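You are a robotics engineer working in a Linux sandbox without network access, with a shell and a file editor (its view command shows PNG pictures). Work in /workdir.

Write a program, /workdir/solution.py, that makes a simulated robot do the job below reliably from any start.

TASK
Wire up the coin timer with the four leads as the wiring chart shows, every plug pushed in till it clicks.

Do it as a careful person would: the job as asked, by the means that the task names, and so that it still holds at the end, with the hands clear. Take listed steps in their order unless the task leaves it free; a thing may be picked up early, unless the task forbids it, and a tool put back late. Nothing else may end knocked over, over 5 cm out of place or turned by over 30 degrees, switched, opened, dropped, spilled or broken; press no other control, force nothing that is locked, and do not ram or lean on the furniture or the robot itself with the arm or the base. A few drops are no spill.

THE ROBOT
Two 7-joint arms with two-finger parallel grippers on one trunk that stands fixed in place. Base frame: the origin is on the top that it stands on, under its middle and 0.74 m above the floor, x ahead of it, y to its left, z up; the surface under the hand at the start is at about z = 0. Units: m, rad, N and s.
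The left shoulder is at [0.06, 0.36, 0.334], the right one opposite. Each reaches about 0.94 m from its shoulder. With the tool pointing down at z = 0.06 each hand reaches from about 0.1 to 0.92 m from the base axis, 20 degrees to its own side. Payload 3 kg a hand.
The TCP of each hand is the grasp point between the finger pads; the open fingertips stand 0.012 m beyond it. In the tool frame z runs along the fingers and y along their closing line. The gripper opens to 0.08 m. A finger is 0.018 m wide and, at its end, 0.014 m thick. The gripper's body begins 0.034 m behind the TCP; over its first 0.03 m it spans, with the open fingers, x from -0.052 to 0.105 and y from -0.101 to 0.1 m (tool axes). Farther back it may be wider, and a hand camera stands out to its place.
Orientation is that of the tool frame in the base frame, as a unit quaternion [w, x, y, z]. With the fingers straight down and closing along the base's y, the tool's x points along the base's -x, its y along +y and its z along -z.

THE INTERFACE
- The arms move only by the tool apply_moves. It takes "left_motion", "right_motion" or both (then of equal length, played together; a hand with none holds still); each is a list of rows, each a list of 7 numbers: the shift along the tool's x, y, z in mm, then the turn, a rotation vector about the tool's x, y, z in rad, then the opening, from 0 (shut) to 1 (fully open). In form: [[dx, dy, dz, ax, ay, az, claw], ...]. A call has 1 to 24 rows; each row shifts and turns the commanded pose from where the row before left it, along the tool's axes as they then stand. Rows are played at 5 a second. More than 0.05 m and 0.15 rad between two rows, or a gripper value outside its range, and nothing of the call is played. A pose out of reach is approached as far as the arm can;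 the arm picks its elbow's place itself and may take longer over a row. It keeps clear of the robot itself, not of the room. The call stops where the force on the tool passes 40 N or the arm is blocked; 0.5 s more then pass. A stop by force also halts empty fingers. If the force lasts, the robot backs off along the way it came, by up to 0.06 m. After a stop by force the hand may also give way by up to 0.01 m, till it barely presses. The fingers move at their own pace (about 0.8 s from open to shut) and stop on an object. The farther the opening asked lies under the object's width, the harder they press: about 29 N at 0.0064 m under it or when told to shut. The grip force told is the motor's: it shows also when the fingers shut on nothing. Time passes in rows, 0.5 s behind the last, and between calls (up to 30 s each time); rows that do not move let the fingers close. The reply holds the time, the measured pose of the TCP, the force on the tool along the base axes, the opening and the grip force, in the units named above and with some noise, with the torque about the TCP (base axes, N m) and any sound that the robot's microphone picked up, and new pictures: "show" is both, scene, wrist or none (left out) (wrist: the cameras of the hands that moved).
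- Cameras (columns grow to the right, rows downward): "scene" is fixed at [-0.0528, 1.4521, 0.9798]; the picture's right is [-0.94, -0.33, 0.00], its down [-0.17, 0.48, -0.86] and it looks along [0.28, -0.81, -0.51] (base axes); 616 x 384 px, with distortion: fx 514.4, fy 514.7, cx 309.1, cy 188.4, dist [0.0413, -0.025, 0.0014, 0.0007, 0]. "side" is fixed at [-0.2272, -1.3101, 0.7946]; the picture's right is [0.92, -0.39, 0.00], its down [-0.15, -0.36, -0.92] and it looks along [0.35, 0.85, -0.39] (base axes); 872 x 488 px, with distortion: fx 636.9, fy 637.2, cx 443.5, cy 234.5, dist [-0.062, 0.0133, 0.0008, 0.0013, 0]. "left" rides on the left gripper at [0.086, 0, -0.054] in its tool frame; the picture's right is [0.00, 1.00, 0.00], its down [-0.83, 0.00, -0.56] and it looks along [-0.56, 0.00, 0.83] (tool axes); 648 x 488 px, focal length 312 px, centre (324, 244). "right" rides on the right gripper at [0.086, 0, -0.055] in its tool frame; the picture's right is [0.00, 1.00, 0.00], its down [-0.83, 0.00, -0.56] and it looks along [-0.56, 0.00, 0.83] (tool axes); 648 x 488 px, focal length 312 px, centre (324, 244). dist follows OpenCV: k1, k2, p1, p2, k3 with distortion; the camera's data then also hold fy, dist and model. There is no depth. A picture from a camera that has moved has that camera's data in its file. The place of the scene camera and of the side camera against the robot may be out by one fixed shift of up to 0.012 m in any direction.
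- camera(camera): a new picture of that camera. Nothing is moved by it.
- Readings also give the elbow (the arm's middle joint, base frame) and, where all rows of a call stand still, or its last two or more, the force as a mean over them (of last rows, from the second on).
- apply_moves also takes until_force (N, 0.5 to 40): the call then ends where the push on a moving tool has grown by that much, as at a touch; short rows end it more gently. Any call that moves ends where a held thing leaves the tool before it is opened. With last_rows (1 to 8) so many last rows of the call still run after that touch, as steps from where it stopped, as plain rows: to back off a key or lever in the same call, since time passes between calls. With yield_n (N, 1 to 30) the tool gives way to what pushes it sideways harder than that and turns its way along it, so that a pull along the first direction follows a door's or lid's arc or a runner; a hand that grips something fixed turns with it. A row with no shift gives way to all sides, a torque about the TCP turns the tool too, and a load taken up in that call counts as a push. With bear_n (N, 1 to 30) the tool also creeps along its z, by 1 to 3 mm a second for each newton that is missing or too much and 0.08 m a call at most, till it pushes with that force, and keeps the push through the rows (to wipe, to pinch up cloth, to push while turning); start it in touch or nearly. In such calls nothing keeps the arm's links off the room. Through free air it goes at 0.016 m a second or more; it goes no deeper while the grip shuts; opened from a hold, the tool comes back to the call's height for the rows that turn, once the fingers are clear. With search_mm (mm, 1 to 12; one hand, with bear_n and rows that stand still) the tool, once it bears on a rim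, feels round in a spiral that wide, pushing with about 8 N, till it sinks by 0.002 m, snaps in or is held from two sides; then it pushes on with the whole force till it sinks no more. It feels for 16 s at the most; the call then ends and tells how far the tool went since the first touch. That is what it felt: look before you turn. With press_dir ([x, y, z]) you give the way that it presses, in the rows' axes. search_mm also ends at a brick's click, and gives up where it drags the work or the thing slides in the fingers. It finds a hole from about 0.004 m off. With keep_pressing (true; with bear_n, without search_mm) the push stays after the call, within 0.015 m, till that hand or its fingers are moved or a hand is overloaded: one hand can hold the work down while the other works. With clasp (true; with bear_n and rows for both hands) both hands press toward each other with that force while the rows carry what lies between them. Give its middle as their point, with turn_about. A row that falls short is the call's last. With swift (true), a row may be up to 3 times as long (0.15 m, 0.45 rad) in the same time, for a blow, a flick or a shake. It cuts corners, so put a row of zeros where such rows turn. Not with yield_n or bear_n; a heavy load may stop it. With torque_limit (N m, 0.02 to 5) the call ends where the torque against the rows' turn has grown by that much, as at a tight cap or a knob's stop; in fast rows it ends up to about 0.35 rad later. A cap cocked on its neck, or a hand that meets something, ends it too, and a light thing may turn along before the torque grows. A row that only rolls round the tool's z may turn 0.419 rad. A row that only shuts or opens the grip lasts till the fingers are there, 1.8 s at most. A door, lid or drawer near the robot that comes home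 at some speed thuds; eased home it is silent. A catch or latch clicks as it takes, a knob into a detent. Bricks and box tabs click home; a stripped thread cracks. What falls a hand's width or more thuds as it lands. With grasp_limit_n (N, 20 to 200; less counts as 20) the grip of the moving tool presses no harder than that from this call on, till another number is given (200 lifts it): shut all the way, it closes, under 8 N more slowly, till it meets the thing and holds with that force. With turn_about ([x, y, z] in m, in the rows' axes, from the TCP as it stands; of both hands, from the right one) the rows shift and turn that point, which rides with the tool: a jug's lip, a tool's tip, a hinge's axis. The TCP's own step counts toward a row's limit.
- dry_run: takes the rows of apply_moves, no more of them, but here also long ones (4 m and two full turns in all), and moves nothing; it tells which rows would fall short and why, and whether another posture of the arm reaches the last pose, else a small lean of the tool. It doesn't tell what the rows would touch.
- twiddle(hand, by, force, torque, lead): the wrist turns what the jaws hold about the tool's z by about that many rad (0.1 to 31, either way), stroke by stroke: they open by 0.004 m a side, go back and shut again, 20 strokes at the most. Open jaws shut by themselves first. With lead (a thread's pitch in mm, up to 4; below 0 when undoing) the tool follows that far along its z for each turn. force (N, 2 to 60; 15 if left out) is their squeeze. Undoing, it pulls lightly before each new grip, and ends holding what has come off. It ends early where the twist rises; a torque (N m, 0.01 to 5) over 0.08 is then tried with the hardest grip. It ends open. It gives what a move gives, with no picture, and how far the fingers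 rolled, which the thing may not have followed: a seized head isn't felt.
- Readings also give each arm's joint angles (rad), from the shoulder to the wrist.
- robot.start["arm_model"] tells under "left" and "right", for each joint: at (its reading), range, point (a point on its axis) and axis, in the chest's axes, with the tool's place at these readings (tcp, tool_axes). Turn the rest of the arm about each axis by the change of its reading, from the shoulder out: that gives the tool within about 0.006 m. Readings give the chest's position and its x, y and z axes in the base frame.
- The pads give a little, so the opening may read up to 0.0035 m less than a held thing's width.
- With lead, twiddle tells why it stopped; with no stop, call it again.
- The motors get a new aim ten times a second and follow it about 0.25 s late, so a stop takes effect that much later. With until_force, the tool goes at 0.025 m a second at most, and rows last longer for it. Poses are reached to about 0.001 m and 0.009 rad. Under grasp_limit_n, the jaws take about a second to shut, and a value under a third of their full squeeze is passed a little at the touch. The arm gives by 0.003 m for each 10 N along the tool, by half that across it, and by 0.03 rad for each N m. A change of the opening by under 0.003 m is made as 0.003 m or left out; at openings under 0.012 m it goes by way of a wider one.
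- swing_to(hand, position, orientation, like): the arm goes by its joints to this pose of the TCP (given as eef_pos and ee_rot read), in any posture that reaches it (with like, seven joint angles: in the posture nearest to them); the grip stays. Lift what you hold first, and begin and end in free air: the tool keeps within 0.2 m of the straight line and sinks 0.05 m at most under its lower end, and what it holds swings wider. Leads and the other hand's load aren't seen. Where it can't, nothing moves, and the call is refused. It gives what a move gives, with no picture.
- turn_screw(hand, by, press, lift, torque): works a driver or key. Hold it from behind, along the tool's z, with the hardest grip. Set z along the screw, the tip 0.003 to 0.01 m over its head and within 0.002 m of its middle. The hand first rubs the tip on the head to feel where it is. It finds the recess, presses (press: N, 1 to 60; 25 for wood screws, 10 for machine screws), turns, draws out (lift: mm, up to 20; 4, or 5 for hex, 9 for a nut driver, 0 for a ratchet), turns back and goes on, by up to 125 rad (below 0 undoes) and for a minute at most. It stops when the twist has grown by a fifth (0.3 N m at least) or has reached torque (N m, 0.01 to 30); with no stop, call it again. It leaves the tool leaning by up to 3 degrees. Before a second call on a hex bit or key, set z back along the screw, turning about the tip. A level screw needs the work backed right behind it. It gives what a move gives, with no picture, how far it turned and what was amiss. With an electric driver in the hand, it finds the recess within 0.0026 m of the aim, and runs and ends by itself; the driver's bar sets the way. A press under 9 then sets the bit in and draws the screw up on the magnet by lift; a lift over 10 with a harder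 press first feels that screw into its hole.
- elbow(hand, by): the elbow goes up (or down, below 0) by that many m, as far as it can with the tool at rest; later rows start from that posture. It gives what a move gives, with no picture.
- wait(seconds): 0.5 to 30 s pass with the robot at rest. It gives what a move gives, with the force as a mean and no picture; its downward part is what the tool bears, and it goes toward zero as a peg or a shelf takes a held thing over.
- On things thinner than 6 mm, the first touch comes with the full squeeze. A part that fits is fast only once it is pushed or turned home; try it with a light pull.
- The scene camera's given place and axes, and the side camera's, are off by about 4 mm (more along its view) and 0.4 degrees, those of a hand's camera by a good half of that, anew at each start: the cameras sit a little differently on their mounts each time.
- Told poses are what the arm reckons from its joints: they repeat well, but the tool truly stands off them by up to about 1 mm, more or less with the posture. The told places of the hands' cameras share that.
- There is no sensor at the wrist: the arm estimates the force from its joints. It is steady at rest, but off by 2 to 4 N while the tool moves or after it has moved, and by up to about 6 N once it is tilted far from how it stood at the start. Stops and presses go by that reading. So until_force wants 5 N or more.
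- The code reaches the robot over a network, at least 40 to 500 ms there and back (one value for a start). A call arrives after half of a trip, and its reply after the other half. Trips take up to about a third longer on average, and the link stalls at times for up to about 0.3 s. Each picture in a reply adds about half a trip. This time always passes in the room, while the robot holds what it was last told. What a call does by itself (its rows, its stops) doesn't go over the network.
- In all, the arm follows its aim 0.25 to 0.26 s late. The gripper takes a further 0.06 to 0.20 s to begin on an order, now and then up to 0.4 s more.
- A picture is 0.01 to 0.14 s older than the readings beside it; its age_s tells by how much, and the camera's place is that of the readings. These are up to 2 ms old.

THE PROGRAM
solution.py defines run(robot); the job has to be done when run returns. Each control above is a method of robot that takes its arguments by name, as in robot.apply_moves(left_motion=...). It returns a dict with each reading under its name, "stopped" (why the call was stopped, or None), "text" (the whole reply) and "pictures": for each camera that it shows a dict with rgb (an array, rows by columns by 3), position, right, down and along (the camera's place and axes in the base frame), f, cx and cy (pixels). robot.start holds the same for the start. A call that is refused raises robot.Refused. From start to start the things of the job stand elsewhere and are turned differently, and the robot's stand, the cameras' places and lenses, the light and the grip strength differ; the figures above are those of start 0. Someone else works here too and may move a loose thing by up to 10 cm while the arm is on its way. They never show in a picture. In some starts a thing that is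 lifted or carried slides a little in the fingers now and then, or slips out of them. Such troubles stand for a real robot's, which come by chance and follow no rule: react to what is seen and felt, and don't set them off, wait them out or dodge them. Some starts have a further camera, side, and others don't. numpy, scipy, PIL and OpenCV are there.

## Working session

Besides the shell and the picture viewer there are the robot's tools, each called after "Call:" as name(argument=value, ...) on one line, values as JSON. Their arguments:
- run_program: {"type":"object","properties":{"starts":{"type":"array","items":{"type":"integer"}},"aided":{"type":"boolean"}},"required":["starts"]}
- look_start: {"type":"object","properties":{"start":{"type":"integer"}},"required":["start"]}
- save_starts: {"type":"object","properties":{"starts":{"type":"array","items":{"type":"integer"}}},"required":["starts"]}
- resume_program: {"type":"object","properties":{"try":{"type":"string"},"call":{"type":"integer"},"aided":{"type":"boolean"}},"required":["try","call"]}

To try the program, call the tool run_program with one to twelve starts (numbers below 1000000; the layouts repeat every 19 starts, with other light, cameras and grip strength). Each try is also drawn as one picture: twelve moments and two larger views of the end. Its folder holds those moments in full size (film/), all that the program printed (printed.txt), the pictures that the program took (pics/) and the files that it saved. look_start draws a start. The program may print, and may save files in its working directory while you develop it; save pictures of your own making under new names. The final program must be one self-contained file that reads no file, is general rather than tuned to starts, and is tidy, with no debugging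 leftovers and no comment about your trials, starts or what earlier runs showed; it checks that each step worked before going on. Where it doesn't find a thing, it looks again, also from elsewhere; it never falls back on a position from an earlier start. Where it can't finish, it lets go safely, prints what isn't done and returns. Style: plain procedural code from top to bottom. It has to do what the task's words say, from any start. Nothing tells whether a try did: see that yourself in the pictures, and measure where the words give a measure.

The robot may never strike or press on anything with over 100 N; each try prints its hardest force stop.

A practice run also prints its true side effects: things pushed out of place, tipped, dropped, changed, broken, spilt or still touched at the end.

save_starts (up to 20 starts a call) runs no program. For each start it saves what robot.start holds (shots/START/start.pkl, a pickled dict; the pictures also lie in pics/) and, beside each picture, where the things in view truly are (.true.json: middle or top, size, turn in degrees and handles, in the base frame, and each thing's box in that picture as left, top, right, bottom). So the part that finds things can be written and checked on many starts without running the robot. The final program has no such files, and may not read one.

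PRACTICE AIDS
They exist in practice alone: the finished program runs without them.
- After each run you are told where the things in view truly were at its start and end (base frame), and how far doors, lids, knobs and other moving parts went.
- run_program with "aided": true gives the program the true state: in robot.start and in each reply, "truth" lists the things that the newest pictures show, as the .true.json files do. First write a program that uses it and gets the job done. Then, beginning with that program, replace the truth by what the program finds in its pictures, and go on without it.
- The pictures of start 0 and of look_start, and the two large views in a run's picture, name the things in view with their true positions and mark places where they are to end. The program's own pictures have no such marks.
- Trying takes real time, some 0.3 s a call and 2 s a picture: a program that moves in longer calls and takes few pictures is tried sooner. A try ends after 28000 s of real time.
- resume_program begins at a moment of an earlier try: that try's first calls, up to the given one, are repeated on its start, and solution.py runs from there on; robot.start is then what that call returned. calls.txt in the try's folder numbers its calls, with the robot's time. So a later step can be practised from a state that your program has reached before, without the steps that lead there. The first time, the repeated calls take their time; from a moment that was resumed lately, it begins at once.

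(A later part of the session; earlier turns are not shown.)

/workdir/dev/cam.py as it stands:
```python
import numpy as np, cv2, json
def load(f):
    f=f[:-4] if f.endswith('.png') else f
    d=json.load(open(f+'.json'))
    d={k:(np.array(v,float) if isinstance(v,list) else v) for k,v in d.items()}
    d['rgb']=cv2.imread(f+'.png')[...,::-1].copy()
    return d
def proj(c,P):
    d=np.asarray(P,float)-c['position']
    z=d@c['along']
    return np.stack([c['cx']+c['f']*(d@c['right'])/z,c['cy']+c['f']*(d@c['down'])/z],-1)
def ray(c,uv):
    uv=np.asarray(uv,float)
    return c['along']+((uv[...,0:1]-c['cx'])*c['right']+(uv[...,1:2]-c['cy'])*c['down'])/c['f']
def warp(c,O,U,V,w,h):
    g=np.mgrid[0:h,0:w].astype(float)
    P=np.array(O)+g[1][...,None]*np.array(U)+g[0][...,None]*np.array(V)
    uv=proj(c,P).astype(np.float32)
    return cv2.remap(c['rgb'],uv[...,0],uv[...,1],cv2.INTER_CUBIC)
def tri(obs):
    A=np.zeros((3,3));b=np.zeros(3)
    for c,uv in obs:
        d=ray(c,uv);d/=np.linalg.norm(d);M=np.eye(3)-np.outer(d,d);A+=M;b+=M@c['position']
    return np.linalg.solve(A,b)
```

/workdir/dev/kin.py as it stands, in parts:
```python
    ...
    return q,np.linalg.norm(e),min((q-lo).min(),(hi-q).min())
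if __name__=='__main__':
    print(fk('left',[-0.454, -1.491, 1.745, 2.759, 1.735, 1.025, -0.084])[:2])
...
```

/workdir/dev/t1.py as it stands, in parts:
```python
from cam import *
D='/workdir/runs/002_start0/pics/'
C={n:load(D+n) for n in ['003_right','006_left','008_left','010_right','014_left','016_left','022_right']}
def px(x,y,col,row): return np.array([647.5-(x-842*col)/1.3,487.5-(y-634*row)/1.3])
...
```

Call:
run_program(starts=[12,13,14,15,16,17,18], aided=true)

```text
start 12: the program ran to its end; ended at 14 s after 13 calls; force stops 0; side effects: none; picture: runs/004_start12/film.png
truly, at the start (base frame, m): green lead middle [0.269, 0.354, 0.003]; green plug middle [0.321, 0.469, 0.007], turned -53.0 degrees; green plug middle [0.393, 0.373, 0.007], turned -53.0 degrees; red lead middle [0.248, 0.146, 0.003]; red plug middle [0.367, 0.182, 0.007], turned -102.0 degrees; red plug middle [0.342, 0.065, 0.007], turned -105.0 degrees; blue lead middle [0.262, 0.076, 0.004]; blue plug middle [0.381, 0.114, 0.007], turned -101.0 degrees; blue plug middle [0.357, -0.003, 0.007], turned -101.0 degrees; yellow lead middle [0.169, -0.131, 0.003]; yellow plug middle [0.269, -0.054, 0.007], turned -81.0 degrees; yellow plug middle [0.288, -0.172, 0.007], turned -81.0 degrees; wiring chart middle [0.639, 0.099, 0.163], turned -88.0 degrees; tall bamboo middle [0.365, -0.28, 0.099], turned -55.0 degrees
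truly, at the end (base frame, m): green lead middle [0.269, 0.354, 0.003]; green plug middle [0.321, 0.469, 0.007], turned -53.0 degrees; green plug middle [0.393, 0.373, 0.007], turned -53.0 degrees; red lead middle [0.248, 0.146, 0.003]; red plug middle [0.367, 0.182, 0.007], turned -102.0 degrees; red plug middle [0.342, 0.065, 0.007], turned -105.0 degrees; blue lead middle [0.262, 0.076, 0.004]; blue plug middle [0.381, 0.114, 0.007], turned -101.0 degrees; blue plug middle [0.357, -0.003, 0.007], turned -101.0 degrees; yellow lead middle [0.169, -0.131, 0.003]; yellow plug middle [0.269, -0.054, 0.007], turned -81.0 degrees; yellow plug middle [0.288, -0.172, 0.007], turned -81.0 degrees; tall bamboo middle [0.365, -0.28, 0.099], turned -55.0 degrees; wiring chart middle [0.639, 0.099, 0.163], turned -88.0 degrees; short bamboo middle [0.365, -0.335, 0.069], turned -140.0 degrees; purple kale rosette middle [0.29, -0.295, 0.044], turned -90.0 degrees
go right [ 0.45   -0.0011  0.36  ] err [-0.3  0.2  0.5] [ 0.002 -0.004  0.   ] F [-0.6, 0.2, 0.3] w 0.0801 q [0.648, -0.075, 0.094, 2.084, 0.007, 1.129, 0.74]
go left [0.45 0.45 0.38] err [-0.3  0.1  0.4] [0.002 0.    0.   ] F [-0.2, 0.1, 0.1] w 0.0801 q [-0.339, -0.492, 0.098, 2.436, 0.047, 1.196, -0.269]
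go right [0.42 0.08 0.36] err [-0.1 -0.5  0.1] [ 0.002  -0.0017 -0.0004] F [-2.6, -0.7, -0.1] w 0.0801 q [0.667, 0.208, 0.136, 1.705, 0.246, 1.503, 0.752]
go right [0.33 0.05 0.25] err [-0.4  0.3 -0.4] [-0.0062 -0.0008  0.0014] F [-1.1, 1.3, -0.4] w 0.0801 q [0.766, -0.101, 0.26, 2.445, -0.241, 0.703, 1.203]
go right [0.33 0.05 0.13] err [-0.1  0.7  0.8] [0.0016 0.0051 0.0042] F [-1.8, -0.3, 0.6] w 0.0801 q [0.752, 0.178, 0.229, 2.478, -0.525, 0.424, 1.447]
go right [ 0.4  -0.25  0.35] err [-2.3 -2.2 -1.2] [ 0.008 -0.006 -0.006] F [-0.9, -0.4, 0.4] w 0.0801 q [0.518, -0.639, -0.19, 2.621, -0.119, 1.147, 0.417]
go left [0.42 0.1  0.36] err [ 1.4 -0.1  0.2] [ 0.0023 -0.0017  0.0016] F [-0.3, 0.2, 0.4] w 0.0801 q [-0.045, -0.15, 0.555, 2.103, 0.255, 1.513, 0.433]
go left [0.35 0.15 0.16] err [ 0.   0.2 -0.3] [ 0.0001  0.0032 -0.002 ] F [-2.6, 0.6, 1.0] w 0.0801 q [0.002, -0.311, 0.742, 2.889, 0.358, 0.447, 0.403]

start 13: the program ran to its end; ended at 18 s after 13 calls; force stops 0; side effects: none; picture: runs/004_start13/film.png
truly, at the start (base frame, m): green lead middle [0.274, 0.387, 0.003]; green plug middle [0.363, 0.476, 0.007], turned -73.0 degrees; green plug middle [0.397, 0.361, 0.007], turned -73.0 degrees; red lead middle [0.263, 0.213, 0.003]; red plug middle [0.359, 0.292, 0.007], turned -80.0 degrees; red plug middle [0.38, 0.174, 0.007], turned -80.0 degrees; blue lead middle [0.237, 0.14, 0.004]; blue plug middle [0.317, 0.233, 0.007], turned -70.0 degrees; blue plug middle [0.362, 0.122, 0.007], turned -69.0 degrees; yellow lead middle [0.195, -0.078, 0.003]; yellow plug middle [0.31, -0.028, 0.007], turned -95.0 degrees; yellow plug middle [0.3, -0.148, 0.007], turned -95.0 degrees; wiring chart middle [0.634, 0.126, 0.163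], turned -95.0 degrees; tall bamboo middle [0.365, -0.28, 0.099], turned -55.0 degrees; chestnut jelly bar middle [0.29, 0.79, 0.012], turned -95.0 degrees
truly, at the end (base frame, m): green lead middle [0.274, 0.387, 0.003]; green plug middle [0.363, 0.476, 0.007], turned -73.0 degrees; green plug middle [0.397, 0.361, 0.007], turned -73.0 degrees; red lead middle [0.263, 0.213, 0.003]; red plug middle [0.359, 0.292, 0.007], turned -80.0 degrees; red plug middle [0.38, 0.174, 0.007], turned -80.0 degrees; blue lead middle [0.237, 0.14, 0.004]; blue plug middle [0.317, 0.233, 0.007], turned -70.0 degrees; blue plug middle [0.362, 0.122, 0.007], turned -69.0 degrees; yellow lead middle [0.195, -0.078, 0.003]; yellow plug middle [0.31, -0.028, 0.007], turned -95.0 degrees; yellow plug middle [0.3, -0.148, 0.007], turned -95.0 degrees; tall bamboo middle [0.365, -0.28, 0.099], turned -55.0 degrees; wiring chart middle [0.634, 0.126, 0.163], turned -95.0 degrees; short bamboo middle [0.365, -0.335, 0.069], turned -140.0 degrees; purple kale rosette middle [0.29, -0.295, 0.044], turned -90.0 degrees
go right [ 0.45   -0.0607  0.36  ] err [-0.6 -0.2  0.2] [ 0.    -0.004 -0.002] F [-0.3, -1.7, -1.2] w 0.08 q [0.506, -0.194, 0.143, 2.213, 0.028, 1.117, 0.634]
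go left [0.45 0.45 0.38] err [-0.3  0.1 -0.2] [ 0.002 -0.002  0.   ] F [0.8, -0.5, -1.1] w 0.08 q [-0.276, -0.49, 0.044, 2.438, 0.021, 1.192, -0.244]
go right [0.42 0.08 0.36] err [-0.2 -0.2  0.4] [-0.0027 -0.0017 -0.0035] F [1.1, 1.0, -0.4] w 0.08 q [0.581, 0.211, 0.23, 1.703, 0.227, 1.501, 0.771]
go right [0.33 0.05 0.25] err [0.5 0.  0.2] [0.0016 0.0012 0.0042] F [-1.5, 0.2, 0.5] w 0.08 q [0.674, -0.108, 0.349, 2.45, -0.22, 0.691, 1.183]
go right [0.33 0.05 0.13] err [-0.2  0.3 -1. ] [-0.0006  0.0031  0.006 ] F [-1.8, 2.0, -1.2] w 0.08 q [0.668, 0.187, 0.309, 2.475, -0.565, 0.429, 1.475]
go right [ 0.4  -0.25  0.35] err [-3.  -0.9  0.1] [ 0.004 -0.006 -0.006] F [1.0, 1.6, -0.9] w 0.08 q [0.45, -0.635, -0.122, 2.621, -0.079, 1.147, 0.387]
go left [0.42 0.1  0.36] err [ 0.4 -0.4  0. ] [ 0.0012  0.0002 -0.0043] F [1.5, -0.5, -1.9] w 0.08 q [0.019, -0.147, 0.496, 2.105, 0.246, 1.513, 0.436]
go left [0.35 0.15 0.16] err [0. 0. 0.] [-0.0042 -0.0028  0.0038] F [0.8, 0.7, -0.1] w 0.08 q [0.059, -0.3, 0.675, 2.892, 0.311, 0.435, 0.442]

start 14: the program ran to its end; ended at 15 s after 13 calls; force stops 0; side effects: none; picture: runs/004_start14/film.png
truly, at the start (base frame, m): green lead middle [0.263, 0.33, 0.003]; green plug middle [0.347, 0.428, 0.007], turned -67.0 degrees; green plug middle [0.384, 0.316, 0.007], turned -66.0 degrees; red lead middle [0.254, 0.204, 0.004]; red plug middle [0.365, 0.236, 0.007], turned -109.0 degrees; red plug middle [0.351, 0.111, 0.007], turned -114.0 degrees; blue lead middle [0.293, -0.019, 0.003]; blue plug middle [0.393, 0.055, 0.007], turned -82.0 degrees; blue plug middle [0.409, -0.064, 0.007], turned -82.0 degrees; yellow lead middle [0.267, -0.191, 0.003]; yellow plug middle [0.388, -0.157, 0.007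], turned -103.0 degrees; yellow plug middle [0.361, -0.274, 0.007], turned -103.0 degrees; wiring chart middle [0.635, 0.124, 0.163], turned -95.0 degrees; tall bamboo middle [0.365, -0.33, 0.099], turned -55.0 degrees
truly, at the end (base frame, m): green lead middle [0.263, 0.33, 0.003]; green plug middle [0.347, 0.428, 0.007], turned -67.0 degrees; green plug middle [0.384, 0.316, 0.007], turned -66.0 degrees; red lead middle [0.254, 0.204, 0.004]; red plug middle [0.365, 0.236, 0.007], turned -109.0 degrees; red plug middle [0.351, 0.111, 0.007], turned -114.0 degrees; blue lead middle [0.293, -0.019, 0.003]; blue plug middle [0.393, 0.055, 0.007], turned -82.0 degrees; blue plug middle [0.409, -0.064, 0.007], turned -82.0 degrees; yellow lead middle [0.267, -0.191, 0.003]; yellow plug middle [0.388, -0.157, 0.007], turned -103.0 degrees; yellow plug middle [0.361, -0.274, 0.007], turned -103.0 degrees; tall bamboo middle [0.365, -0.33, 0.099], turned -55.0 degrees; wiring chart middle [0.635, 0.124, 0.163], turned -95.0 degrees; purple kale rosette middle [0.29, -0.345, 0.044], turned -90.0 degrees; short bamboo middle [0.365, -0.385, 0.069], turned -140.0 degrees
go right [ 0.45   -0.1281  0.394 ] err [-1.  -0.1  0.1] [ 0.    -0.004  0.   ] F [0.2, 1.6, -1.0] w 0.0799 q [0.414, -0.332, 0.112, 2.262, 0.038, 1.206, 0.506]
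go left [0.45 0.45 0.38] err [-0.6 -0.1  0.2] [-0.002 -0.002  0.   ] F [-2.1, -1.1, -0.8] w 0.0799 q [-0.134, -0.492, -0.082, 2.438, -0.038, 1.194, -0.192]
go right [0.42 0.08 0.36] err [ 0.2 -0.4  0.3] [-0.002   0.0045  0.0004] F [0.1, -1.1, -0.5] w 0.0799 q [0.545, 0.216, 0.271, 1.7, 0.22, 1.504, 0.773]
go right [0.33 0.05 0.25] err [ 0.4  0.2 -0.7] [ 0.0024 -0.011  -0.0038] F [0.1, 1.6, -1.0] w 0.0799 q [0.634, -0.108, 0.393, 2.452, -0.23, 0.686, 1.201]
go right [0.33 0.05 0.13] err [-1.1 -0.8  0.3] [0.0036 0.0031 0.0044] F [-0.2, 1.6, -1.4] w 0.0799 q [0.625, 0.183, 0.353, 2.48, -0.576, 0.431, 1.482]
go right [ 0.4  -0.25  0.35] err [0.7 1.4 0.7] [0.    0.    0.006] F [-0.5, 1.0, -2.6] w 0.0799 q [0.415, -0.613, -0.091, 2.604, -0.056, 1.148, 0.361]
go left [0.42 0.1  0.36] err [ 0.1 -0.2 -0.1] [-0.0008  0.0002 -0.0039] F [-0.9, -0.6, 1.0] w 0.0799 q [0.157, -0.138, 0.363, 2.108, 0.232, 1.506, 0.45]
go left [0.35 0.15 0.16] err [0.7 0.2 0. ] [-0.0002 -0.0028  0.004 ] F [-1.2, -0.9, -0.3] w 0.0799 q [0.19, -0.276, 0.515, 2.897, 0.188, 0.422, 0.527]

start 15: the program ran to its end; ended at 19 s after 13 calls; force stops 0; side effects: none; picture: runs/004_start15/film.png
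truly, at the start (base frame, m): green lead middle [0.232, 0.359, 0.003]; green plug middle [0.357, 0.341, 0.007], turned -127.0 degrees; green plug middle [0.285, 0.245, 0.007], turned -127.0 degrees; red lead middle [0.298, 0.21, 0.003]; red plug middle [0.409, 0.265, 0.007], turned -93.0 degrees; red plug middle [0.403, 0.145, 0.007], turned -93.0 degrees; blue lead middle [0.222, 0.029, 0.003]; blue plug middle [0.319, 0.107, 0.007], turned -80.0 degrees; blue plug middle [0.34, -0.011, 0.007], turned -80.0 degrees; yellow lead middle [0.202, -0.143, 0.003]; yellow plug middle [0.292, -0.055, 0.007], turned -74.0 degrees; yellow plug middle [0.325, -0.17, 0.007], turned -74.0 degrees; wiring chart middle [0.639, 0.14, 0.163], turned -91.0 degrees; tall bamboo middle [0.365, -0.28, 0.099], turned -55.0 degrees
truly, at the end (base frame, m): green lead middle [0.232, 0.359, 0.003]; green plug middle [0.357, 0.341, 0.007], turned -127.0 degrees; green plug middle [0.285, 0.245, 0.007], turned -127.0 degrees; red lead middle [0.298, 0.21, 0.003]; red plug middle [0.409, 0.265, 0.007], turned -93.0 degrees; red plug middle [0.403, 0.145, 0.007], turned -93.0 degrees; blue lead middle [0.222, 0.029, 0.003]; blue plug middle [0.319, 0.107, 0.007], turned -80.0 degrees; blue plug middle [0.34, -0.011, 0.007], turned -80.0 degrees; yellow lead middle [0.202, -0.143, 0.003]; yellow plug middle [0.292, -0.055, 0.007], turned -74.0 degrees; yellow plug middle [0.325, -0.17, 0.007], turned -74.0 degrees; tall bamboo middle [0.365, -0.28, 0.099], turned -55.0 degrees; wiring chart middle [0.639, 0.14, 0.163], turned -91.0 degrees; short bamboo middle [0.365, -0.335, 0.069], turned -140.0 degrees; purple kale rosette middle [0.29, -0.295, 0.044], turned -90.0 degrees
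go right [ 0.45   -0.01    0.3657] err [-0.5 -0.4 -0.2] [ 0.002 -0.004 -0.002] F [0.7, -1.0, 1.1] w 0.08 q [0.611, -0.099, 0.117, 2.096, 0.012, 1.14, 0.724]
go left [0.45 0.45 0.38] err [-0.4 -0.4 -0.3] [0. 0. 0.] F [-3.4, -0.1, 0.9] w 0.08 q [-0.206, -0.489, -0.017, 2.436, -0.009, 1.194, -0.218]
go right [0.42 0.08 0.36] err [ 0.2 -0.1  0.4] [ 0.0008 -0.0037  0.0039] F [-1.0, 0.1, -0.4] w 0.08 q [0.642, 0.209, 0.166, 1.702, 0.237, 1.503, 0.754]
go right [0.33 0.05 0.25] err [-0.5  0.1  0.5] [ 0.0004  0.0012 -0.004 ] F [1.5, -1.2, 1.3] w 0.08 q [0.737, -0.105, 0.29, 2.449, -0.232, 0.698, 1.203]
go right [0.33 0.05 0.13] err [-0.4  0.2 -0.8] [-0.0018  0.0031 -0.0022] F [2.0, -0.4, 0.4] w 0.08 q [0.726, 0.183, 0.255, 2.475, -0.545, 0.429, 1.468]
go right [ 0.4  -0.25  0.35] err [0.7 0.7 0.7] [0.006 0.002 0.002] F [-0.5, 0.1, 0.0] w 0.08 q [0.497, -0.62, -0.166, 2.604, -0.099, 1.152, 0.4]
go left [0.42 0.1  0.36] err [0.  0.6 0.3] [ 0.0059 -0.0017 -0.0011] F [-1.6, 0.4, 1.7] w 0.08 q [0.086, -0.145, 0.431, 2.107, 0.237, 1.51, 0.447]
go left [0.35 0.15 0.16] err [-0.5 -1.  -0.2] [-0.0062  0.0012  0.0037] F [-1.7, -0.6, 2.0] w 0.08 q [0.143, -0.283, 0.576, 2.896, 0.25, 0.428, 0.485]

start 16: the program ran to its end; ended at 15 s after 13 calls; force stops 0; side effects: none; picture: runs/004_start16/film.png
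truly, at the start (base frame, m): green lead middle [0.239, 0.275, 0.004]; green plug middle [0.291, 0.389, 0.007], turned -53.0 degrees; green plug middle [0.363, 0.293, 0.007], turned -53.0 degrees; red lead middle [0.219, 0.203, 0.004]; red plug middle [0.342, 0.22, 0.007], turned -110.0 degrees; red plug middle [0.3, 0.108, 0.007], turned -111.0 degrees; blue lead middle [0.28, 0.065, 0.003]; blue plug middle [0.347, 0.17, 0.007], turned -61.0 degrees; blue plug middle [0.404, 0.065, 0.007], turned -61.0 degrees; yellow lead middle [0.189, -0.143, 0.003]; yellow plug middle [0.312, -0.115, 0.007], turned -106.0 degrees; yellow plug middle [0.279, -0.231, 0.007], turned -106.0 degrees; wiring chart middle [0.63, 0.095, 0.163], turned -91.0 degrees; desk bell middle [0.89, -0.06, 0.031], turned -90.0 degrees; tall bamboo middle [0.365, -0.33, 0.099], turned -55.0 degrees
truly, at the end (base frame, m): green lead middle [0.239, 0.275, 0.004]; green plug middle [0.291, 0.389, 0.007], turned -53.0 degrees; green plug middle [0.363, 0.293, 0.007], turned -53.0 degrees; red lead middle [0.219, 0.203, 0.004]; red plug middle [0.342, 0.22, 0.007], turned -110.0 degrees; red plug middle [0.3, 0.108, 0.007], turned -111.0 degrees; blue lead middle [0.28, 0.065, 0.003]; blue plug middle [0.347, 0.17, 0.007], turned -61.0 degrees; blue plug middle [0.404, 0.065, 0.007], turned -61.0 degrees; yellow lead middle [0.189, -0.143, 0.003]; yellow plug middle [0.312, -0.115, 0.007], turned -106.0 degrees; yellow plug middle [0.279, -0.231, 0.007], turned -106.0 degrees; tall bamboo middle [0.365, -0.33, 0.099], turned -55.0 degrees; wiring chart middle [0.63, 0.095, 0.163], turned -91.0 degrees; purple kale rosette middle [0.29, -0.345, 0.044], turned -90.0 degrees; short bamboo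 middle [0.365, -0.385, 0.069], turned -140.0 degrees
go right [ 0.45   -0.0727  0.36  ] err [-0.8  0.1  0. ] [ 0.002 -0.002 -0.004] F [1.0, 0.0, -0.8] w 0.0801 q [0.468, -0.216, 0.159, 2.236, 0.038, 1.117, 0.609]
go left [0.45 0.45 0.38] err [-0.2  0.1  0.9] [ 0.002 -0.004  0.   ] F [-0.6, 0.2, 2.1] w 0.0801 q [-0.201, -0.49, -0.023, 2.436, -0.012, 1.192, -0.216]
go right [0.42 0.08 0.36] err [-1.1  0.1 -0.3] [-0.0012  0.0002  0.0043] F [0.2, -1.1, -0.3] w 0.0801 q [0.557, 0.215, 0.262, 1.703, 0.22, 1.503, 0.77]
go right [0.33 0.05 0.25] err [0.  0.1 0.3] [ 0.0024 -0.003  -0.0038] F [0.0, 0.3, 0.7] w 0.0801 q [0.648, -0.108, 0.379, 2.45, -0.222, 0.691, 1.194]
go right [0.33 0.05 0.13] err [-0.5 -0.2  0.1] [-0.0024 -0.001   0.0038] F [0.8, 0.4, -0.5] w 0.0801 q [0.641, 0.183, 0.337, 2.477, -0.583, 0.435, 1.491]
go right [ 0.4  -0.25  0.35] err [ 0.2 -0.5 -0.1] [0.    0.002 0.   ] F [0.8, 1.3, -0.8] w 0.0801 q [0.424, -0.614, -0.101, 2.608, -0.063, 1.15, 0.368]
go left [0.42 0.1  0.36] err [ 0.3 -0.6 -0.4] [ 0.0023 -0.0017  0.0016] F [-0.5, 0.6, 1.5] w 0.0801 q [0.093, -0.141, 0.426, 2.108, 0.239, 1.506, 0.45]
go left [0.35 0.15 0.16] err [-0.3  1.1  0.6] [-0.0041  0.0012  0.0018] F [-1.3, 1.4, 0.7] w 0.0801 q [0.147, -0.288, 0.567, 2.897, 0.244, 0.431, 0.483]

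start 17: the program ran to its end; ended at 19 s after 13 calls; force stops 0; side effects: none; picture: runs/004_start17/film.png
truly, at the start (base frame, m): green lead middle [0.141, 0.167, 0.004]; green plug middle [0.232, 0.251, 0.007], turned -75.0 degrees; green plug middle [0.264, 0.136, 0.007], turned -78.0 degrees; red lead middle [0.222, 0.106, 0.004]; red plug middle [0.337, 0.182, 0.007], turned -80.0 degrees; red plug middle [0.32, 0.062, 0.007], turned -76.0 degrees; blue lead middle [0.19, 0.006, 0.004]; blue plug middle [0.313, -0.006, 0.007], turned -126.0 degrees; blue plug middle [0.246, -0.105, 0.007], turned -126.0 degrees; yellow lead middle [0.181, -0.18, 0.003]; yellow plug middle [0.306, -0.199, 0.007], turned -127.0 degrees; yellow plug middle [0.234, -0.295, 0.007], turned -127.0 degrees; wiring chart middle [0.595, 0.107, 0.163], turned -89.0 degrees; desk bell middle [0.84, -0.11, 0.031], turned -90.0 degrees; tall bamboo middle [0.315, -0.38, 0.099], turned -55.0 degrees
truly, at the end (base frame, m): green lead middle [0.141, 0.167, 0.004]; green plug middle [0.232, 0.251, 0.007], turned -75.0 degrees; green plug middle [0.264, 0.136, 0.007], turned -78.0 degrees; red lead middle [0.222, 0.106, 0.004]; red plug middle [0.337, 0.182, 0.007], turned -80.0 degrees; red plug middle [0.32, 0.062, 0.007], turned -76.0 degrees; blue lead middle [0.19, 0.006, 0.004]; blue plug middle [0.313, -0.006, 0.007], turned -126.0 degrees; blue plug middle [0.246, -0.105, 0.007], turned -126.0 degrees; yellow lead middle [0.181, -0.18, 0.003]; yellow plug middle [0.306, -0.199, 0.007], turned -127.0 degrees; yellow plug middle [0.234, -0.295, 0.007], turned -127.0 degrees; wiring chart middle [0.595, 0.107, 0.163], turned -89.0 degrees; tall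 bamboo middle [0.315, -0.38, 0.099], turned -55.0 degrees; short bamboo middle [0.315, -0.435, 0.069], turned -140.0 degrees; purple kale rosette middle [0.24, -0.395, 0.044], turned -90.0 degrees
go right [ 0.45   -0.2134  0.36  ] err [-0.1 -0.5 -0.5] [ 0.    -0.006  0.   ] F [0.0, -1.5, -0.3] w 0.0799 q [0.218, -0.428, 0.127, 2.436, 0.058, 1.126, 0.311]
go left [0.45 0.45 0.38] err [-0.4  0.2 -0.3] [-0.002 -0.004 -0.002] F [0.7, 0.5, 0.0] w 0.0799 q [-0.087, -0.494, -0.124, 2.438, -0.059, 1.192, -0.176]
go right [0.42 0.08 0.36] err [-0.5 -1.1  0.1] [ 0.     -0.0017  0.    ] F [0.9, -1.2, 0.3] w 0.0799 q [0.433, 0.22, 0.394, 1.709, 0.195, 1.494, 0.789]
go right [0.33 0.05 0.25] err [-0.5  0.5  0.1] [ 0.0042 -0.001  -0.0016] F [-0.3, -0.7, 0.7] w 0.0799 q [0.518, -0.117, 0.51, 2.452, -0.194, 0.686, 1.173]
go right [0.33 0.05 0.13] err [-0.3 -1.1 -0.4] [-0.0018  0.0012 -0.0022] F [0.3, -1.5, 0.5] w 0.0799 q [0.518, 0.195, 0.454, 2.473, -0.621, 0.449, 1.518]
go right [ 0.4  -0.25  0.35] err [2.  1.1 0.6] [ 0.004 -0.002  0.002] F [-1.0, -1.4, -0.8] w 0.0799 q [0.319, -0.607, -0.005, 2.604, 0.0, 1.143, 0.312]
go left [0.42 0.1  0.36] err [ 0.5  1.  -0.1] [-0.0023 -0.0017 -0.0016] F [-0.6, 1.6, 1.7] w 0.0799 q [0.201, -0.138, 0.319, 2.11, 0.229, 1.504, 0.456]
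go left [0.35 0.15 0.16] err [-0.7  0.   0.4] [0.0058 0.0032 0.0043] F [-0.6, 0.2, 1.8] w 0.0799 q [0.223, -0.274, 0.476, 2.896, 0.159, 0.433, 0.552]

start 18: the program ran to its end; ended at 16 s after 13 calls; force stops 0; side effects: none; picture: runs/004_start18/film.png
truly, at the start (base frame, m): green lead middle [0.29, 0.435, 0.003]; green plug middle [0.404, 0.489, 0.007], turned -93.0 degrees; green plug middle [0.396, 0.369, 0.007], turned -93.0 degrees; red lead middle [0.273, 0.036, 0.004]; red plug middle [0.321, 0.146, 0.007], turned -54.0 degrees; red plug middle [0.4, 0.055, 0.007], turned -56.0 degrees; blue lead middle [0.268, 0.02, 0.003]; blue plug middle [0.361, 0.108, 0.007], turned -71.0 degrees; blue plug middle [0.385, -0.01, 0.007], turned -74.0 degrees; yellow lead middle [0.276, -0.111, 0.003]; yellow plug middle [0.402, -0.105, 0.007], turned -116.0 degrees; yellow plug middle [0.35, -0.213, 0.007], turned -116.0 degrees; wiring chart middle [0.636, 0.121, 0.163], turned -95.0 degrees; tall bamboo middle [0.365, -0.28, 0.099], turned -55.0 degrees
truly, at the end (base frame, m): green lead middle [0.29, 0.435, 0.003]; green plug middle [0.404, 0.489, 0.007], turned -93.0 degrees; green plug middle [0.396, 0.369, 0.007], turned -93.0 degrees; red lead middle [0.273, 0.036, 0.004]; red plug middle [0.321, 0.146, 0.007], turned -54.0 degrees; red plug middle [0.4, 0.055, 0.007], turned -56.0 degrees; blue lead middle [0.268, 0.02, 0.003]; blue plug middle [0.361, 0.108, 0.007], turned -71.0 degrees; blue plug middle [0.385, -0.01, 0.007], turned -74.0 degrees; yellow lead middle [0.276, -0.111, 0.003]; yellow plug middle [0.402, -0.105, 0.007], turned -116.0 degrees; yellow plug middle [0.35, -0.213, 0.007], turned -116.0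 degrees; tall bamboo middle [0.365, -0.28, 0.099], turned -55.0 degrees; wiring chart middle [0.636, 0.121, 0.163], turned -95.0 degrees; short bamboo middle [0.365, -0.335, 0.069], turned -140.0 degrees; purple kale rosette middle [0.29, -0.295, 0.044], turned -90.0 degrees
go right [ 0.45   -0.0259  0.36  ] err [-0.3 -0.2 -1.1] [ 0.002 -0.006 -0.002] F [1.5, -0.1, -0.5] w 0.08 q [0.531, -0.127, 0.171, 2.145, 0.021, 1.117, 0.693]
go left [0.45 0.45 0.38] err [ 0.   0.3 -0.1] [-0.002  0.    -0.002] F [0.4, -1.4, 0.6] w 0.08 q [-0.075, -0.492, -0.134, 2.435, -0.066, 1.196, -0.171]
go right [0.42 0.08 0.36] err [-1.2  0.3  0.3] [-0.0039  0.0026  0.0008] F [0.2, -0.5, 0.4] w 0.08 q [0.583, 0.215, 0.232, 1.7, 0.227, 1.506, 0.771]
go right [0.33 0.05 0.25] err [1.  0.8 0. ] [ 0.0044 -0.009  -0.0036] F [-0.9, 0.4, -0.6] w 0.08 q [0.672, -0.105, 0.353, 2.45, -0.234, 0.688, 1.203]
go right [0.33 0.05 0.13] err [-1.5  0.8 -0.6] [0.002  0.0031 0.0002] F [0.1, -0.9, 0.5] w 0.08 q [0.668, 0.185, 0.311, 2.477, -0.565, 0.429, 1.482]
go right [ 0.4  -0.25  0.35] err [ 1.9 -0.4  0.5] [0.    0.004 0.004] F [-0.2, 1.6, -1.7] w 0.08 q [0.438, -0.611, -0.115, 2.601, -0.07, 1.152, 0.368]
go left [0.42 0.1  0.36] err [0.2 0.8 0.6] [ 0.002   0.0002 -0.0004] F [1.5, -0.8, 0.8] w 0.08 q [0.213, -0.138, 0.309, 2.108, 0.225, 1.508, 0.459]
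go left [0.35 0.15 0.16] err [-0.5 -1.3 -0.1] [-0.0001  0.0032  0.002 ] F [-0.3, 0.6, 1.7] w 0.08 q [0.237, -0.271, 0.464, 2.896, 0.161, 0.428, 0.546]
```

```bash
cd /workdir; ls runs/003_start0/pics | grep png; cat > dev/t2.py <<'E'
from cam import *
import glob
def d(i): return glob.glob(f'/workdir/runs/00[34]_start{i}/pics')[0]
def own(i): return [f for f in sorted(glob.glob(d(i)+'/*.png')) if '000_' not in f]
if __name__=='__main__':
  for k in (0,1):
    ims=[]
    for i in range(19):
        f=own(i)[k]
        im=cv2.imread(f)[::-1,::-1]
        im=cv2.resize(im[:400] if k else im[40:440],(486,300),interpolation=cv2.INTER_AREA);cv2.putText(im,str(i),(5,25),0,1,(0,255,255),2);ims.append(im)
    ims.append(ims[0]*0)
    cv2.imwrite(f'/workdir/dev/m{k}.jpg',np.vstack([np.hstack(ims[r*4:r*4+4]) for r in range(5)]),[1,92])
E
cd dev; python3 t2.py
```

```text
000_left.png
000_right.png
000_scene.png
000_side.png
004_right.png
007_right.png
009_right.png
013_left.png
015_left.png
```

View /workdir/dev/m1.jpg

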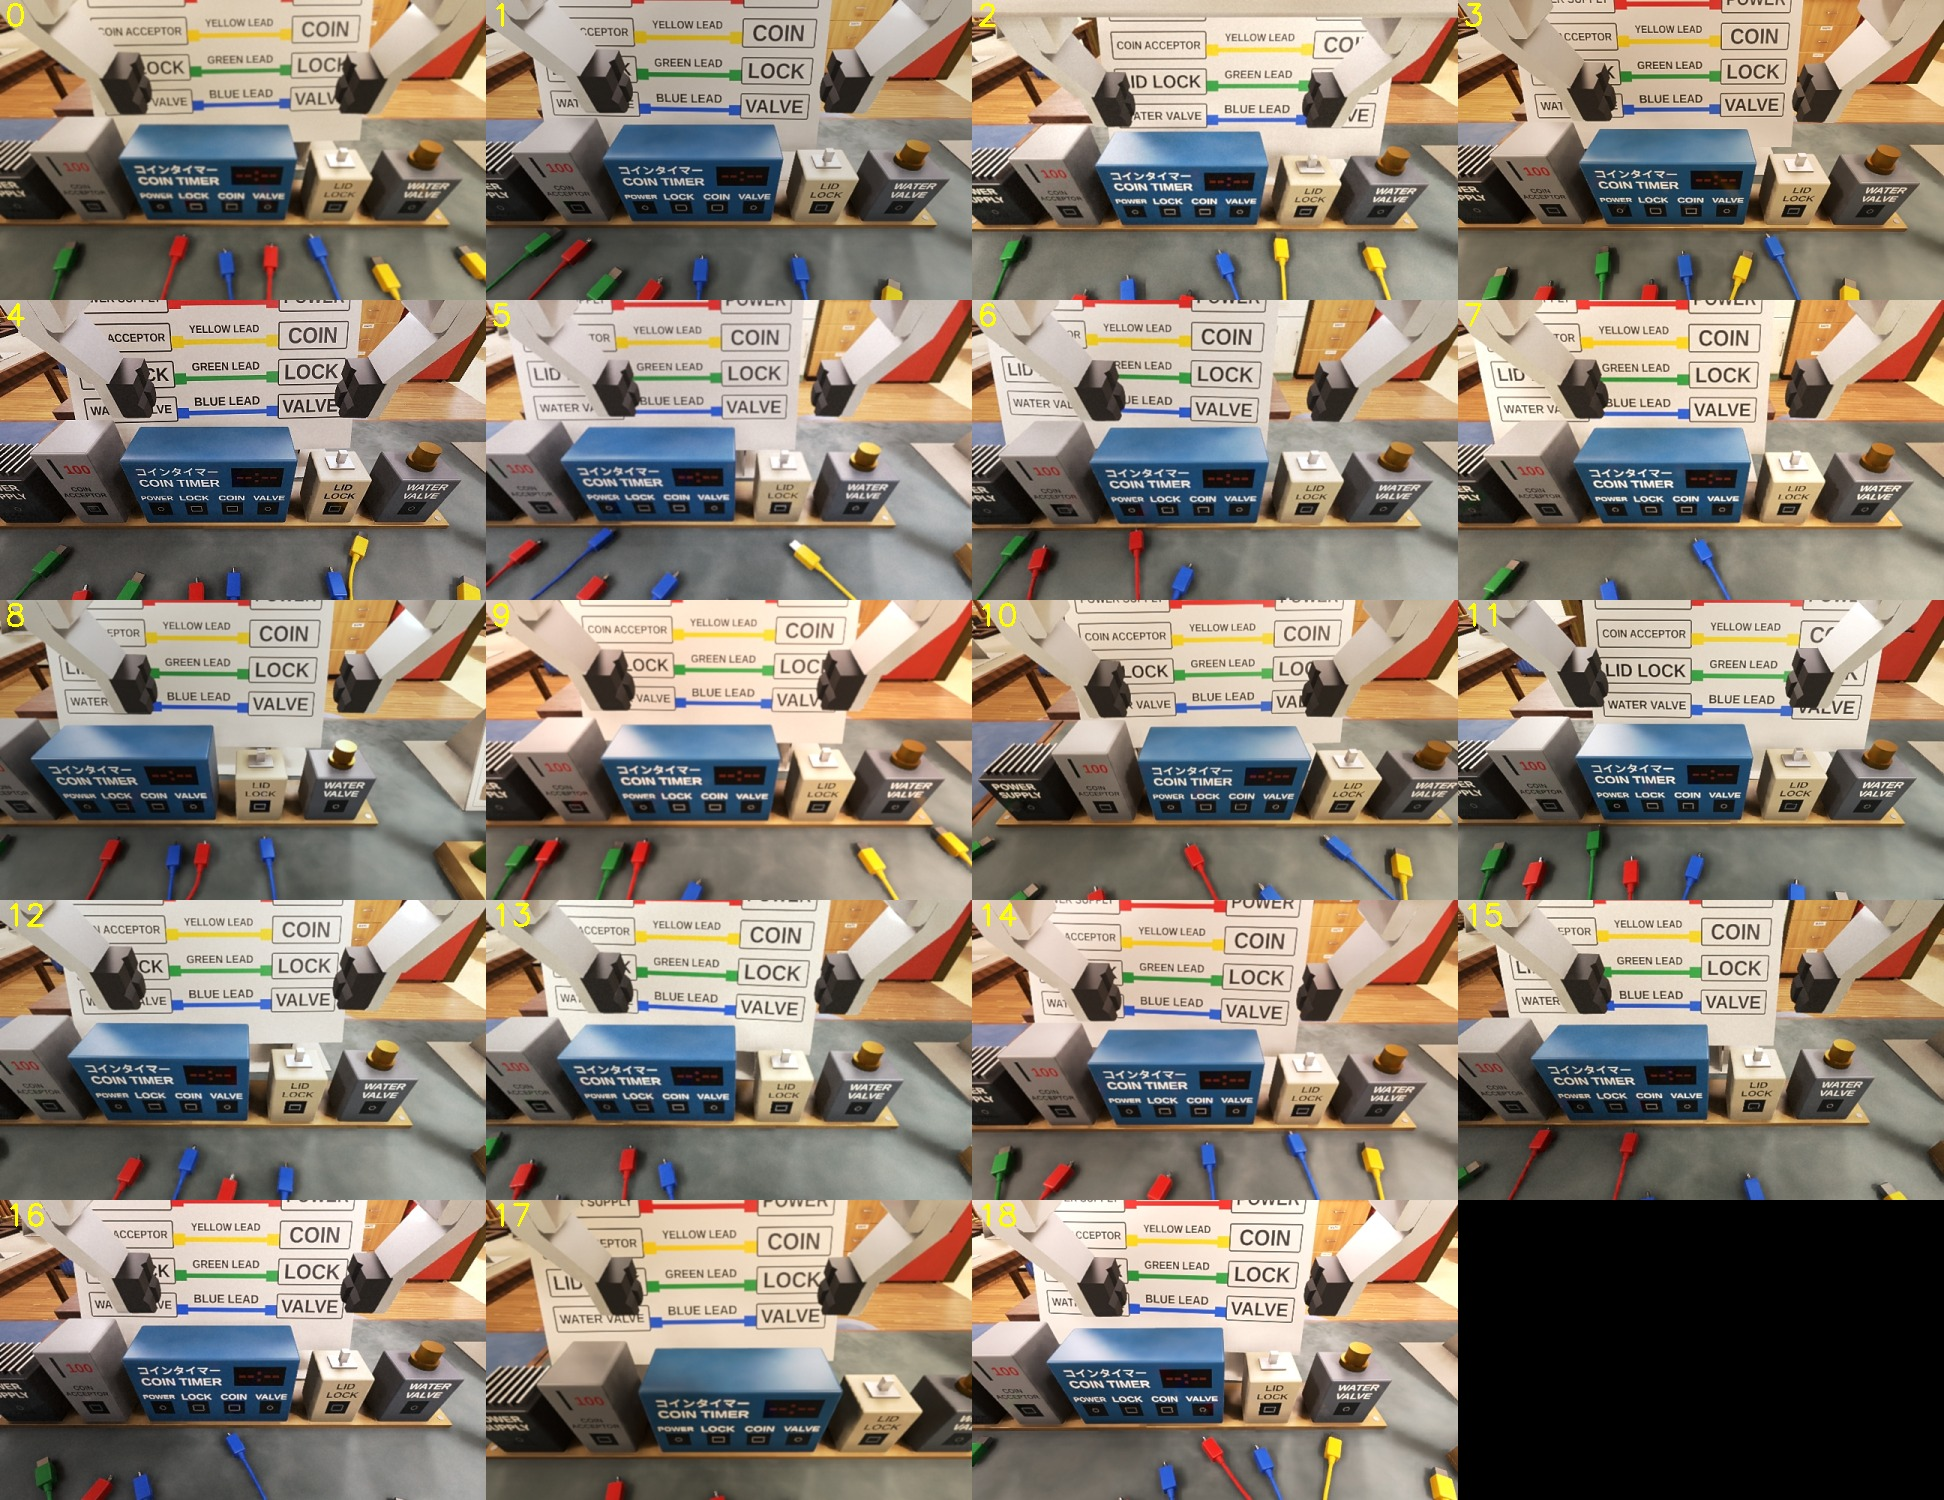

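View /workdir/dev/m0.jpg

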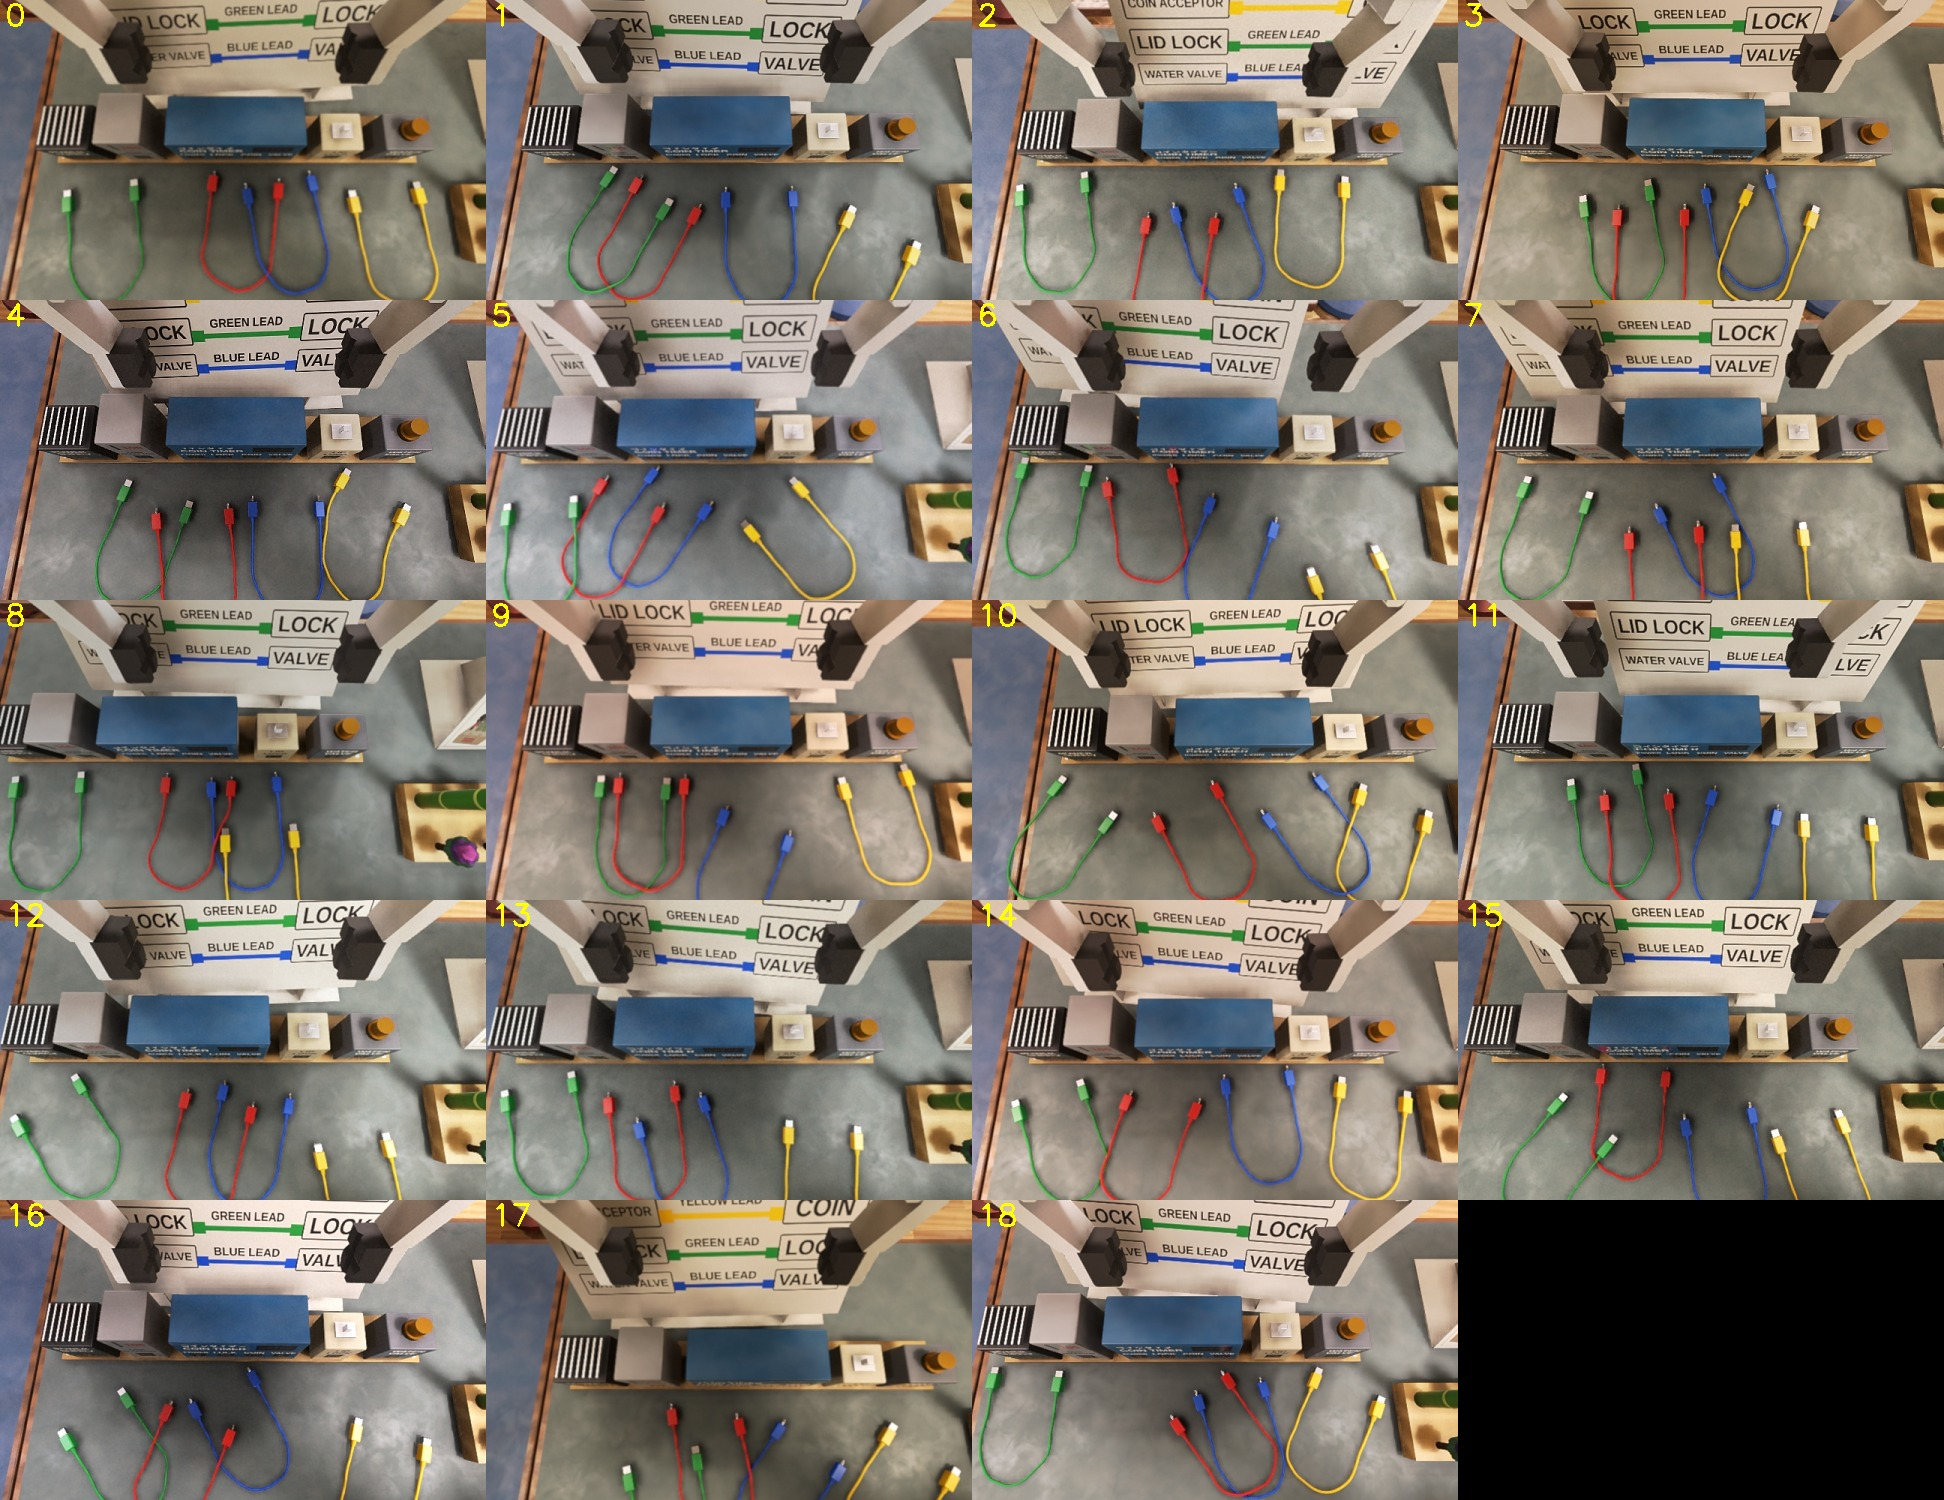

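```bash
cd /workdir/dev; cat > t3.py <<'E'
from cam import *
D='/workdir/runs/002_start0/pics/'
ims=[]
for n,c,yaw in [('010_right',(0.361,-0.12),7),('010_right',(0.398,-0.047),11),('014_left',(0.375,0.071),11),('014_left',(0.398,0.135),-7),('008_left',(0.362,0.394),9),('008_left',(0.382,0.275),9)]:
    C=load(D+n);a=np.radians(yaw);u=np.array([np.cos(a),np.sin(a),0]);v=np.array([-np.sin(a),np.cos(a),0])
    col=[]
    for z in (0.014,0.0105):
        s=0.0002
        im=warp(C,np.array([*c,z])+u*0.04+v*0.025,-v*s,-u*s,250,500).copy()
        for k in range(-50,41,10):
            y=int((40-k)*5);cv2.line(im,(0,y),(40,y),(255,255,255),1);cv2.putText(im,str(k),(42,y+4),0,.4,(255,255,255))
        for k in (-8,0,8): cv2.line(im,(125+k*5,0),(125+k*5,30),(255,255,255),1)
        col.append(im)
    ims.append(np.vstack(col))
cv2.imwrite('s.png',np.hstack(ims)[...,::-1])
E
python3 t3.py
```

```text
(no output)
```

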